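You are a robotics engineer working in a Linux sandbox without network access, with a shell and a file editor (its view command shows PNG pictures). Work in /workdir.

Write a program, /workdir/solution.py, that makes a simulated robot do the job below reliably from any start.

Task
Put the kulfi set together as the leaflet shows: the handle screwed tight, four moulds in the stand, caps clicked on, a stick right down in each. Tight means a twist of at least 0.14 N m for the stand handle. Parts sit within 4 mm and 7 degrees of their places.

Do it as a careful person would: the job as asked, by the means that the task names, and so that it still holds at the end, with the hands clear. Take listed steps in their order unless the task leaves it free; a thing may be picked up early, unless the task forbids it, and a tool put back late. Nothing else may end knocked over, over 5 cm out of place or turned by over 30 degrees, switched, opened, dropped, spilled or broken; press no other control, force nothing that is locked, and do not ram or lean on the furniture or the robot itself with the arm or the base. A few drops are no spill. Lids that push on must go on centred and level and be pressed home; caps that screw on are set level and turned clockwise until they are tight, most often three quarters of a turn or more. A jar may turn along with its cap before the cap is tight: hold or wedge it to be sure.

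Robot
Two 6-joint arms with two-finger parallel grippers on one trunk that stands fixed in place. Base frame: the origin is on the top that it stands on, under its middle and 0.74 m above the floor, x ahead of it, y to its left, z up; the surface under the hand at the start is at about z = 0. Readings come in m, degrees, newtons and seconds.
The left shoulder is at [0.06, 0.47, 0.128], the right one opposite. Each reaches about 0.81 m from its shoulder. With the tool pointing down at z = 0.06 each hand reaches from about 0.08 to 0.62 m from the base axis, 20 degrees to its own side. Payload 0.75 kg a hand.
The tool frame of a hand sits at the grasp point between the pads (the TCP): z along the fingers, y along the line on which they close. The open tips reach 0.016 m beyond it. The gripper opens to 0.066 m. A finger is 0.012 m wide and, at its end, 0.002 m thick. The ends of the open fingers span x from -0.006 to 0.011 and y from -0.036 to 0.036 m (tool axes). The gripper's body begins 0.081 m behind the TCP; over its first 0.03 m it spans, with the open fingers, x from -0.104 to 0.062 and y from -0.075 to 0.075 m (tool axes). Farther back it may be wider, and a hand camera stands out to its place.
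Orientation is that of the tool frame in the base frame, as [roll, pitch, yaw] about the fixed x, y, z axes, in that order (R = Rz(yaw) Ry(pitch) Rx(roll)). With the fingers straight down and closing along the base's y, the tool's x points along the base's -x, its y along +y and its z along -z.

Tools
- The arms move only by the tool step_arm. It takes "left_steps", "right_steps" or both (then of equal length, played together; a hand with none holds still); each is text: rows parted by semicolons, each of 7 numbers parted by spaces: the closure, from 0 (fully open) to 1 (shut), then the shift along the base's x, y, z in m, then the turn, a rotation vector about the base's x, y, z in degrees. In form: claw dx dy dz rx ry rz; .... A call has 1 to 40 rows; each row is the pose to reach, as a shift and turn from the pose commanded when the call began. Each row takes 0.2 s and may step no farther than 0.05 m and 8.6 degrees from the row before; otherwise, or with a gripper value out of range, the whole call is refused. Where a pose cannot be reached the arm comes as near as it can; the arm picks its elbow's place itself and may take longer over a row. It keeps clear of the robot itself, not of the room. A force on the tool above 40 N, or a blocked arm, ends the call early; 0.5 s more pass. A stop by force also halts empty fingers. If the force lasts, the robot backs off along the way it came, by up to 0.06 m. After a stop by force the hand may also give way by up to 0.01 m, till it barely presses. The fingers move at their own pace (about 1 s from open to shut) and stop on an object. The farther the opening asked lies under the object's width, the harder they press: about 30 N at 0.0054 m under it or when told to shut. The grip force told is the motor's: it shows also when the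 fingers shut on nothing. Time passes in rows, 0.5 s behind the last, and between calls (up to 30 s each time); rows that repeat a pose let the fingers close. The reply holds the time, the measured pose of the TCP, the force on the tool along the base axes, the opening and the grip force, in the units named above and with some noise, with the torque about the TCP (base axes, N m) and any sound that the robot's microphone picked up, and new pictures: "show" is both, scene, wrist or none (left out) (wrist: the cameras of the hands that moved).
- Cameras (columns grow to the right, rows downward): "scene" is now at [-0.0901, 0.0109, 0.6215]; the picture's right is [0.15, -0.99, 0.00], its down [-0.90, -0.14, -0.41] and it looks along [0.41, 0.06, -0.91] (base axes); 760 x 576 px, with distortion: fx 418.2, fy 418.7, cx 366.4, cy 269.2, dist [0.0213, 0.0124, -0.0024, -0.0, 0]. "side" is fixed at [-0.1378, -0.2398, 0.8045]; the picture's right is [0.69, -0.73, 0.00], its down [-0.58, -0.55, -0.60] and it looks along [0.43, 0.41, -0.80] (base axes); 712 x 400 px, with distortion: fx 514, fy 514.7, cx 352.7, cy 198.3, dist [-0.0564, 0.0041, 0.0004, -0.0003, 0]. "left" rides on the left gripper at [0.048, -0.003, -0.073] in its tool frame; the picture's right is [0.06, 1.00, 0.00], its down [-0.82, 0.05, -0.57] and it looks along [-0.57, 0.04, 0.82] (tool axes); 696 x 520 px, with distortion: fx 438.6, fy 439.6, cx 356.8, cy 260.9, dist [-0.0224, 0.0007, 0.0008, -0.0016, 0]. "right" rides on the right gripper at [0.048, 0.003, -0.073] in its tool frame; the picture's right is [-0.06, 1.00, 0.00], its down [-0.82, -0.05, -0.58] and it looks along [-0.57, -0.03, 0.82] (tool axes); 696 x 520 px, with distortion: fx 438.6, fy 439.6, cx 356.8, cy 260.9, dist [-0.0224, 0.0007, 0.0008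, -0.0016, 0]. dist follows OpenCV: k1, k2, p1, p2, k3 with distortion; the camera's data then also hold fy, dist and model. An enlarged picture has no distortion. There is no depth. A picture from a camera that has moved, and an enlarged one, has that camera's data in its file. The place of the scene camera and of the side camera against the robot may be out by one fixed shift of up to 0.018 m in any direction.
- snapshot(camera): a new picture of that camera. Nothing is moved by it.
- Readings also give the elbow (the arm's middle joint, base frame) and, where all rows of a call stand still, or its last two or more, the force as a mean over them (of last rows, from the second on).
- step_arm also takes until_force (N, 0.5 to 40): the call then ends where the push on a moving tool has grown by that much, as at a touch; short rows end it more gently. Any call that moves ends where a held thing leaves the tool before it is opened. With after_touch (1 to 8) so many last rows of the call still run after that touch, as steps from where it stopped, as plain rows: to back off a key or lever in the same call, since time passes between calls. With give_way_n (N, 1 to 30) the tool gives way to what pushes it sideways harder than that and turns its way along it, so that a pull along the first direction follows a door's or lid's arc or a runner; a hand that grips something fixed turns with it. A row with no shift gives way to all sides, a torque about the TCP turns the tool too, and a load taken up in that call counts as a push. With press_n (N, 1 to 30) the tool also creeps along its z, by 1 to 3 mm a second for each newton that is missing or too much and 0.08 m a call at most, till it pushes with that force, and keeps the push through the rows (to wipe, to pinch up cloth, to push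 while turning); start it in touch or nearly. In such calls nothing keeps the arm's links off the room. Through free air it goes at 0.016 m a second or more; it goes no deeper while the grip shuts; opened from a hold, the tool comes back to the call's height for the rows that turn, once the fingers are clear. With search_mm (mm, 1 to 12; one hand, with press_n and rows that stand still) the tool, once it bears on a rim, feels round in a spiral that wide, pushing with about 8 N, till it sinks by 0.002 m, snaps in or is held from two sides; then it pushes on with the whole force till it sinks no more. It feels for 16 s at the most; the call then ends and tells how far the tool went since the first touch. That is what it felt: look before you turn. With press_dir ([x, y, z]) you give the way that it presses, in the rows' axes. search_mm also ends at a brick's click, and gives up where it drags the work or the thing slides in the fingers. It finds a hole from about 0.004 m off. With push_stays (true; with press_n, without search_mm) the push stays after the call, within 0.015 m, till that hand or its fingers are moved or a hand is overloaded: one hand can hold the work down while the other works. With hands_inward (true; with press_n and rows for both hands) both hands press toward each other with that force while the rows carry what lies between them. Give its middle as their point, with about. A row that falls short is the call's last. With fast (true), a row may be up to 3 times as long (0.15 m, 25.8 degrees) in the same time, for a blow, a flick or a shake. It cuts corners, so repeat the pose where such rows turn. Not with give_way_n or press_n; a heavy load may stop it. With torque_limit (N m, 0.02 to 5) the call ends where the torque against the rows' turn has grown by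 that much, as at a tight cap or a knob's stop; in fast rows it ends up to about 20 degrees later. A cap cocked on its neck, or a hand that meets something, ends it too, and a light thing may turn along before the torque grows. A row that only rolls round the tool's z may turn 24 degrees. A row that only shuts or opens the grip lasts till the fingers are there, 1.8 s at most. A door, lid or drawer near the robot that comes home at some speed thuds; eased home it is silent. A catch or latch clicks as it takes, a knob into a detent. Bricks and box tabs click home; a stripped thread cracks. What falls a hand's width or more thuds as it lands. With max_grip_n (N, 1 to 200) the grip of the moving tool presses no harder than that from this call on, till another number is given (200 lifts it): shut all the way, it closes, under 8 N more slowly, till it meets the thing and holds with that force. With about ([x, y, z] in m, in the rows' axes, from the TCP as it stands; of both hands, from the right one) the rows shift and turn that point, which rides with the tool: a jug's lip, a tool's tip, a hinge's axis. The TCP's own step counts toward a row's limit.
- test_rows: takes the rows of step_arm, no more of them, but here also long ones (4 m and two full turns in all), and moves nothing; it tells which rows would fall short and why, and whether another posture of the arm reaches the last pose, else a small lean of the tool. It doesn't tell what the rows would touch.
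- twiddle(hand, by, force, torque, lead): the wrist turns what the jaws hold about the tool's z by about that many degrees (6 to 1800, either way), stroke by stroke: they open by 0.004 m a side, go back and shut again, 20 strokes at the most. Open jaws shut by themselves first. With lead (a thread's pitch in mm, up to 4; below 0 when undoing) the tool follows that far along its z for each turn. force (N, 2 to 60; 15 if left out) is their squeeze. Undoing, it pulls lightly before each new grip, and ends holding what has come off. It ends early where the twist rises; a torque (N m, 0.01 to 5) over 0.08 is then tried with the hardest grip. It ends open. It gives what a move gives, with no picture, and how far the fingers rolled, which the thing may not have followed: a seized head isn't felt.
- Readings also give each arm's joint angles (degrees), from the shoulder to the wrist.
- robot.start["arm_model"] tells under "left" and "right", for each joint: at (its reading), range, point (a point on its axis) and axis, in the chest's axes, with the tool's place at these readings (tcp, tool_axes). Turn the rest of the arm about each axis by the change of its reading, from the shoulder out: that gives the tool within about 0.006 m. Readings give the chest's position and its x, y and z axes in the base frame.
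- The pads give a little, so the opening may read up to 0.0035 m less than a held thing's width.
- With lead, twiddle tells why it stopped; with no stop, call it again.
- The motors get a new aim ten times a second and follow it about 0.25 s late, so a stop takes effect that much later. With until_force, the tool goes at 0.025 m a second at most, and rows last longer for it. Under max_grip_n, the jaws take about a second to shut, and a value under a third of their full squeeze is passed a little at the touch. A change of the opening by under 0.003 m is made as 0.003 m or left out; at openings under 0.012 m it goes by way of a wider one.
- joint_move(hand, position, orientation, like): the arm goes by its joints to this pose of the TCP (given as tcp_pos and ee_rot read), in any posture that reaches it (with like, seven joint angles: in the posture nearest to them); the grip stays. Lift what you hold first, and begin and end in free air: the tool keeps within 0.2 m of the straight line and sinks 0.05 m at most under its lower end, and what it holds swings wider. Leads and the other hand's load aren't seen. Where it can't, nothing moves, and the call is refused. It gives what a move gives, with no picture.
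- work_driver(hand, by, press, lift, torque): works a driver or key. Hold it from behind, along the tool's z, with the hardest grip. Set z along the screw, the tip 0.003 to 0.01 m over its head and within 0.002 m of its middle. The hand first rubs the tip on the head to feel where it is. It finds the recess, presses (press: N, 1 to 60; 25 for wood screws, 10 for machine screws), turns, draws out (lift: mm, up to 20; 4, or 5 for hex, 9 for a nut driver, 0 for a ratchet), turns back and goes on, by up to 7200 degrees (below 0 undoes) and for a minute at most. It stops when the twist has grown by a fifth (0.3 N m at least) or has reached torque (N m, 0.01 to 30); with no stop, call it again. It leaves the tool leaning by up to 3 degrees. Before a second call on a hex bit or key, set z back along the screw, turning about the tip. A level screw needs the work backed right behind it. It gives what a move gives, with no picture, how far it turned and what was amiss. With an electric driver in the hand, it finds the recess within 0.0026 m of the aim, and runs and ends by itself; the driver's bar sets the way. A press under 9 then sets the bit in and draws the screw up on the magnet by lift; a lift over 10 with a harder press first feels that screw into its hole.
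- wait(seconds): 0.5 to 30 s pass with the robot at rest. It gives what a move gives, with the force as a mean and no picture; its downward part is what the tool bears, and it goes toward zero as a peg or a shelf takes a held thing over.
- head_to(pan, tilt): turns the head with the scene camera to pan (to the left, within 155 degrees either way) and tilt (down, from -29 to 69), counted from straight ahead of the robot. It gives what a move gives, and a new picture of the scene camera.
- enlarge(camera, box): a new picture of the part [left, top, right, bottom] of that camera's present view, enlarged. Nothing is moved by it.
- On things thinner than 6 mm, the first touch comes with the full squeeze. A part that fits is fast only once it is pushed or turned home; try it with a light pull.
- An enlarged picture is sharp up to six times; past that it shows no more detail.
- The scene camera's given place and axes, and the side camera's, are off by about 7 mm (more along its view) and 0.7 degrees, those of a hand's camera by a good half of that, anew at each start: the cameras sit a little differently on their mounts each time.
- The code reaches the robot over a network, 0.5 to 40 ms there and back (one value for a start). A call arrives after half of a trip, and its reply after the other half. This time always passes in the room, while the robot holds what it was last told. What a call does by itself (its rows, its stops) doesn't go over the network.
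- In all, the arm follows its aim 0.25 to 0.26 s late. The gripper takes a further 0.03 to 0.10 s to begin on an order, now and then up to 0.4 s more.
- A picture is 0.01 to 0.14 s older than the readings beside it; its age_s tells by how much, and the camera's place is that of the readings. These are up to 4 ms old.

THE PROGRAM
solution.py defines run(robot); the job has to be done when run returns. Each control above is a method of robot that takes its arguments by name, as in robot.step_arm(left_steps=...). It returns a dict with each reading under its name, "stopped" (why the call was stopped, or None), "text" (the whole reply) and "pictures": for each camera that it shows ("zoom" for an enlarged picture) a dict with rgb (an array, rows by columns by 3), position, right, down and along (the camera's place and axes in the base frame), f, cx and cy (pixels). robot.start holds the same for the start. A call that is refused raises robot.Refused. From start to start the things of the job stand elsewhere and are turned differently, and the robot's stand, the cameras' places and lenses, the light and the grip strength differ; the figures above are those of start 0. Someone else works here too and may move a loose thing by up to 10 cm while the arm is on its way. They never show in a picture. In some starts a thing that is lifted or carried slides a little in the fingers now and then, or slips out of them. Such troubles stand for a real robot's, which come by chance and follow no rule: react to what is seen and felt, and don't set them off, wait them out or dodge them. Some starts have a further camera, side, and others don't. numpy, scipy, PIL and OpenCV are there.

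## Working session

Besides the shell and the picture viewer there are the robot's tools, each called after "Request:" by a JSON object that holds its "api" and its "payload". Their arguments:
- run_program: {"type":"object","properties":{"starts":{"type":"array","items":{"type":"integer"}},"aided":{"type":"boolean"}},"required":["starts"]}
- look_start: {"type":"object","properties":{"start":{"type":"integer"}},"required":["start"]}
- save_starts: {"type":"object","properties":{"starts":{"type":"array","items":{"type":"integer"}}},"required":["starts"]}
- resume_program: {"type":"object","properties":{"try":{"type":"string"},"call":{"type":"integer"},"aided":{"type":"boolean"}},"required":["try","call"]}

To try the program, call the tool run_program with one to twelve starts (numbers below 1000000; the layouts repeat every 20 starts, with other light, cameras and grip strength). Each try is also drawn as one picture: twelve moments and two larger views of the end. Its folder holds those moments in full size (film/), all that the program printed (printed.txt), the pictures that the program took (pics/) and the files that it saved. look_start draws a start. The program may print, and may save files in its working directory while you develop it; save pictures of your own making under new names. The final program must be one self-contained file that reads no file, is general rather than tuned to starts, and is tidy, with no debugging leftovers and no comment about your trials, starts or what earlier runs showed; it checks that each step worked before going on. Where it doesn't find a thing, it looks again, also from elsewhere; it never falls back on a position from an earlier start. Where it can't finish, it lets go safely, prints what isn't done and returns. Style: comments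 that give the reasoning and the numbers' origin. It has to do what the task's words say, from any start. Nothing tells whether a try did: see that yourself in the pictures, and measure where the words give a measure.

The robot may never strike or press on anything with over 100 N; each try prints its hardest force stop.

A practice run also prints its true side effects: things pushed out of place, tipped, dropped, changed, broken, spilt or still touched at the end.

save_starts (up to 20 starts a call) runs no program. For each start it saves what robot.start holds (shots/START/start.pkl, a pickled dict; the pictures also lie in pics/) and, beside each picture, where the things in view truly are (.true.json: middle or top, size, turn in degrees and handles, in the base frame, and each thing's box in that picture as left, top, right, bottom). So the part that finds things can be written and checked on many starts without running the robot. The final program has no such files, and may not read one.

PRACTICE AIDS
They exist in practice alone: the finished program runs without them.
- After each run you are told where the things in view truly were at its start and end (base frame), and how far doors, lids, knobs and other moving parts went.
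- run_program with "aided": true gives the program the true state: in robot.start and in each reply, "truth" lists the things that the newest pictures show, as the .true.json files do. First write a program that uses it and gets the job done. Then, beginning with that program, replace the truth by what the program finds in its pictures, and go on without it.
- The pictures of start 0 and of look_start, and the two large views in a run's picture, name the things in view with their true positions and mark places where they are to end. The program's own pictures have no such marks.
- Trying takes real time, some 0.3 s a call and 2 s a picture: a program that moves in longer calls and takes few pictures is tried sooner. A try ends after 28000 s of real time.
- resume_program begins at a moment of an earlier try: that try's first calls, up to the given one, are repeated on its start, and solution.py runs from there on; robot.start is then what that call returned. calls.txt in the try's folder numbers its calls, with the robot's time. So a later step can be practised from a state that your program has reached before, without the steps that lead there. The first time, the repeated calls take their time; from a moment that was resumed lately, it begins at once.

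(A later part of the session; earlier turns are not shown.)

View /tmp/m1.png

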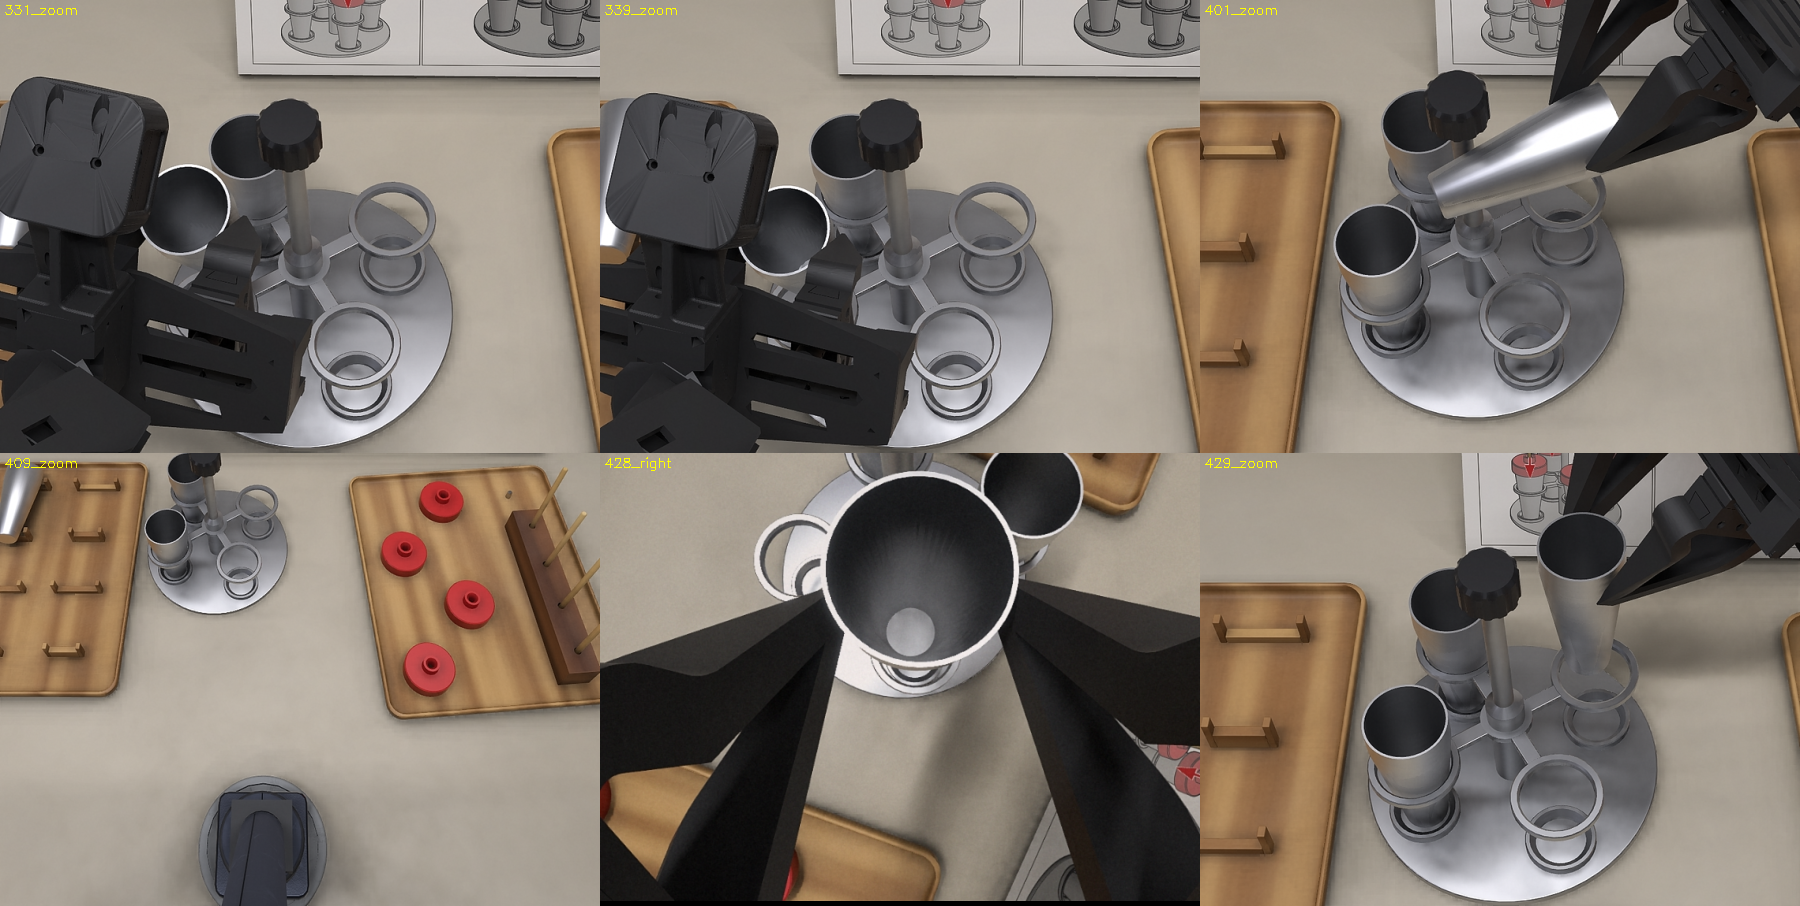

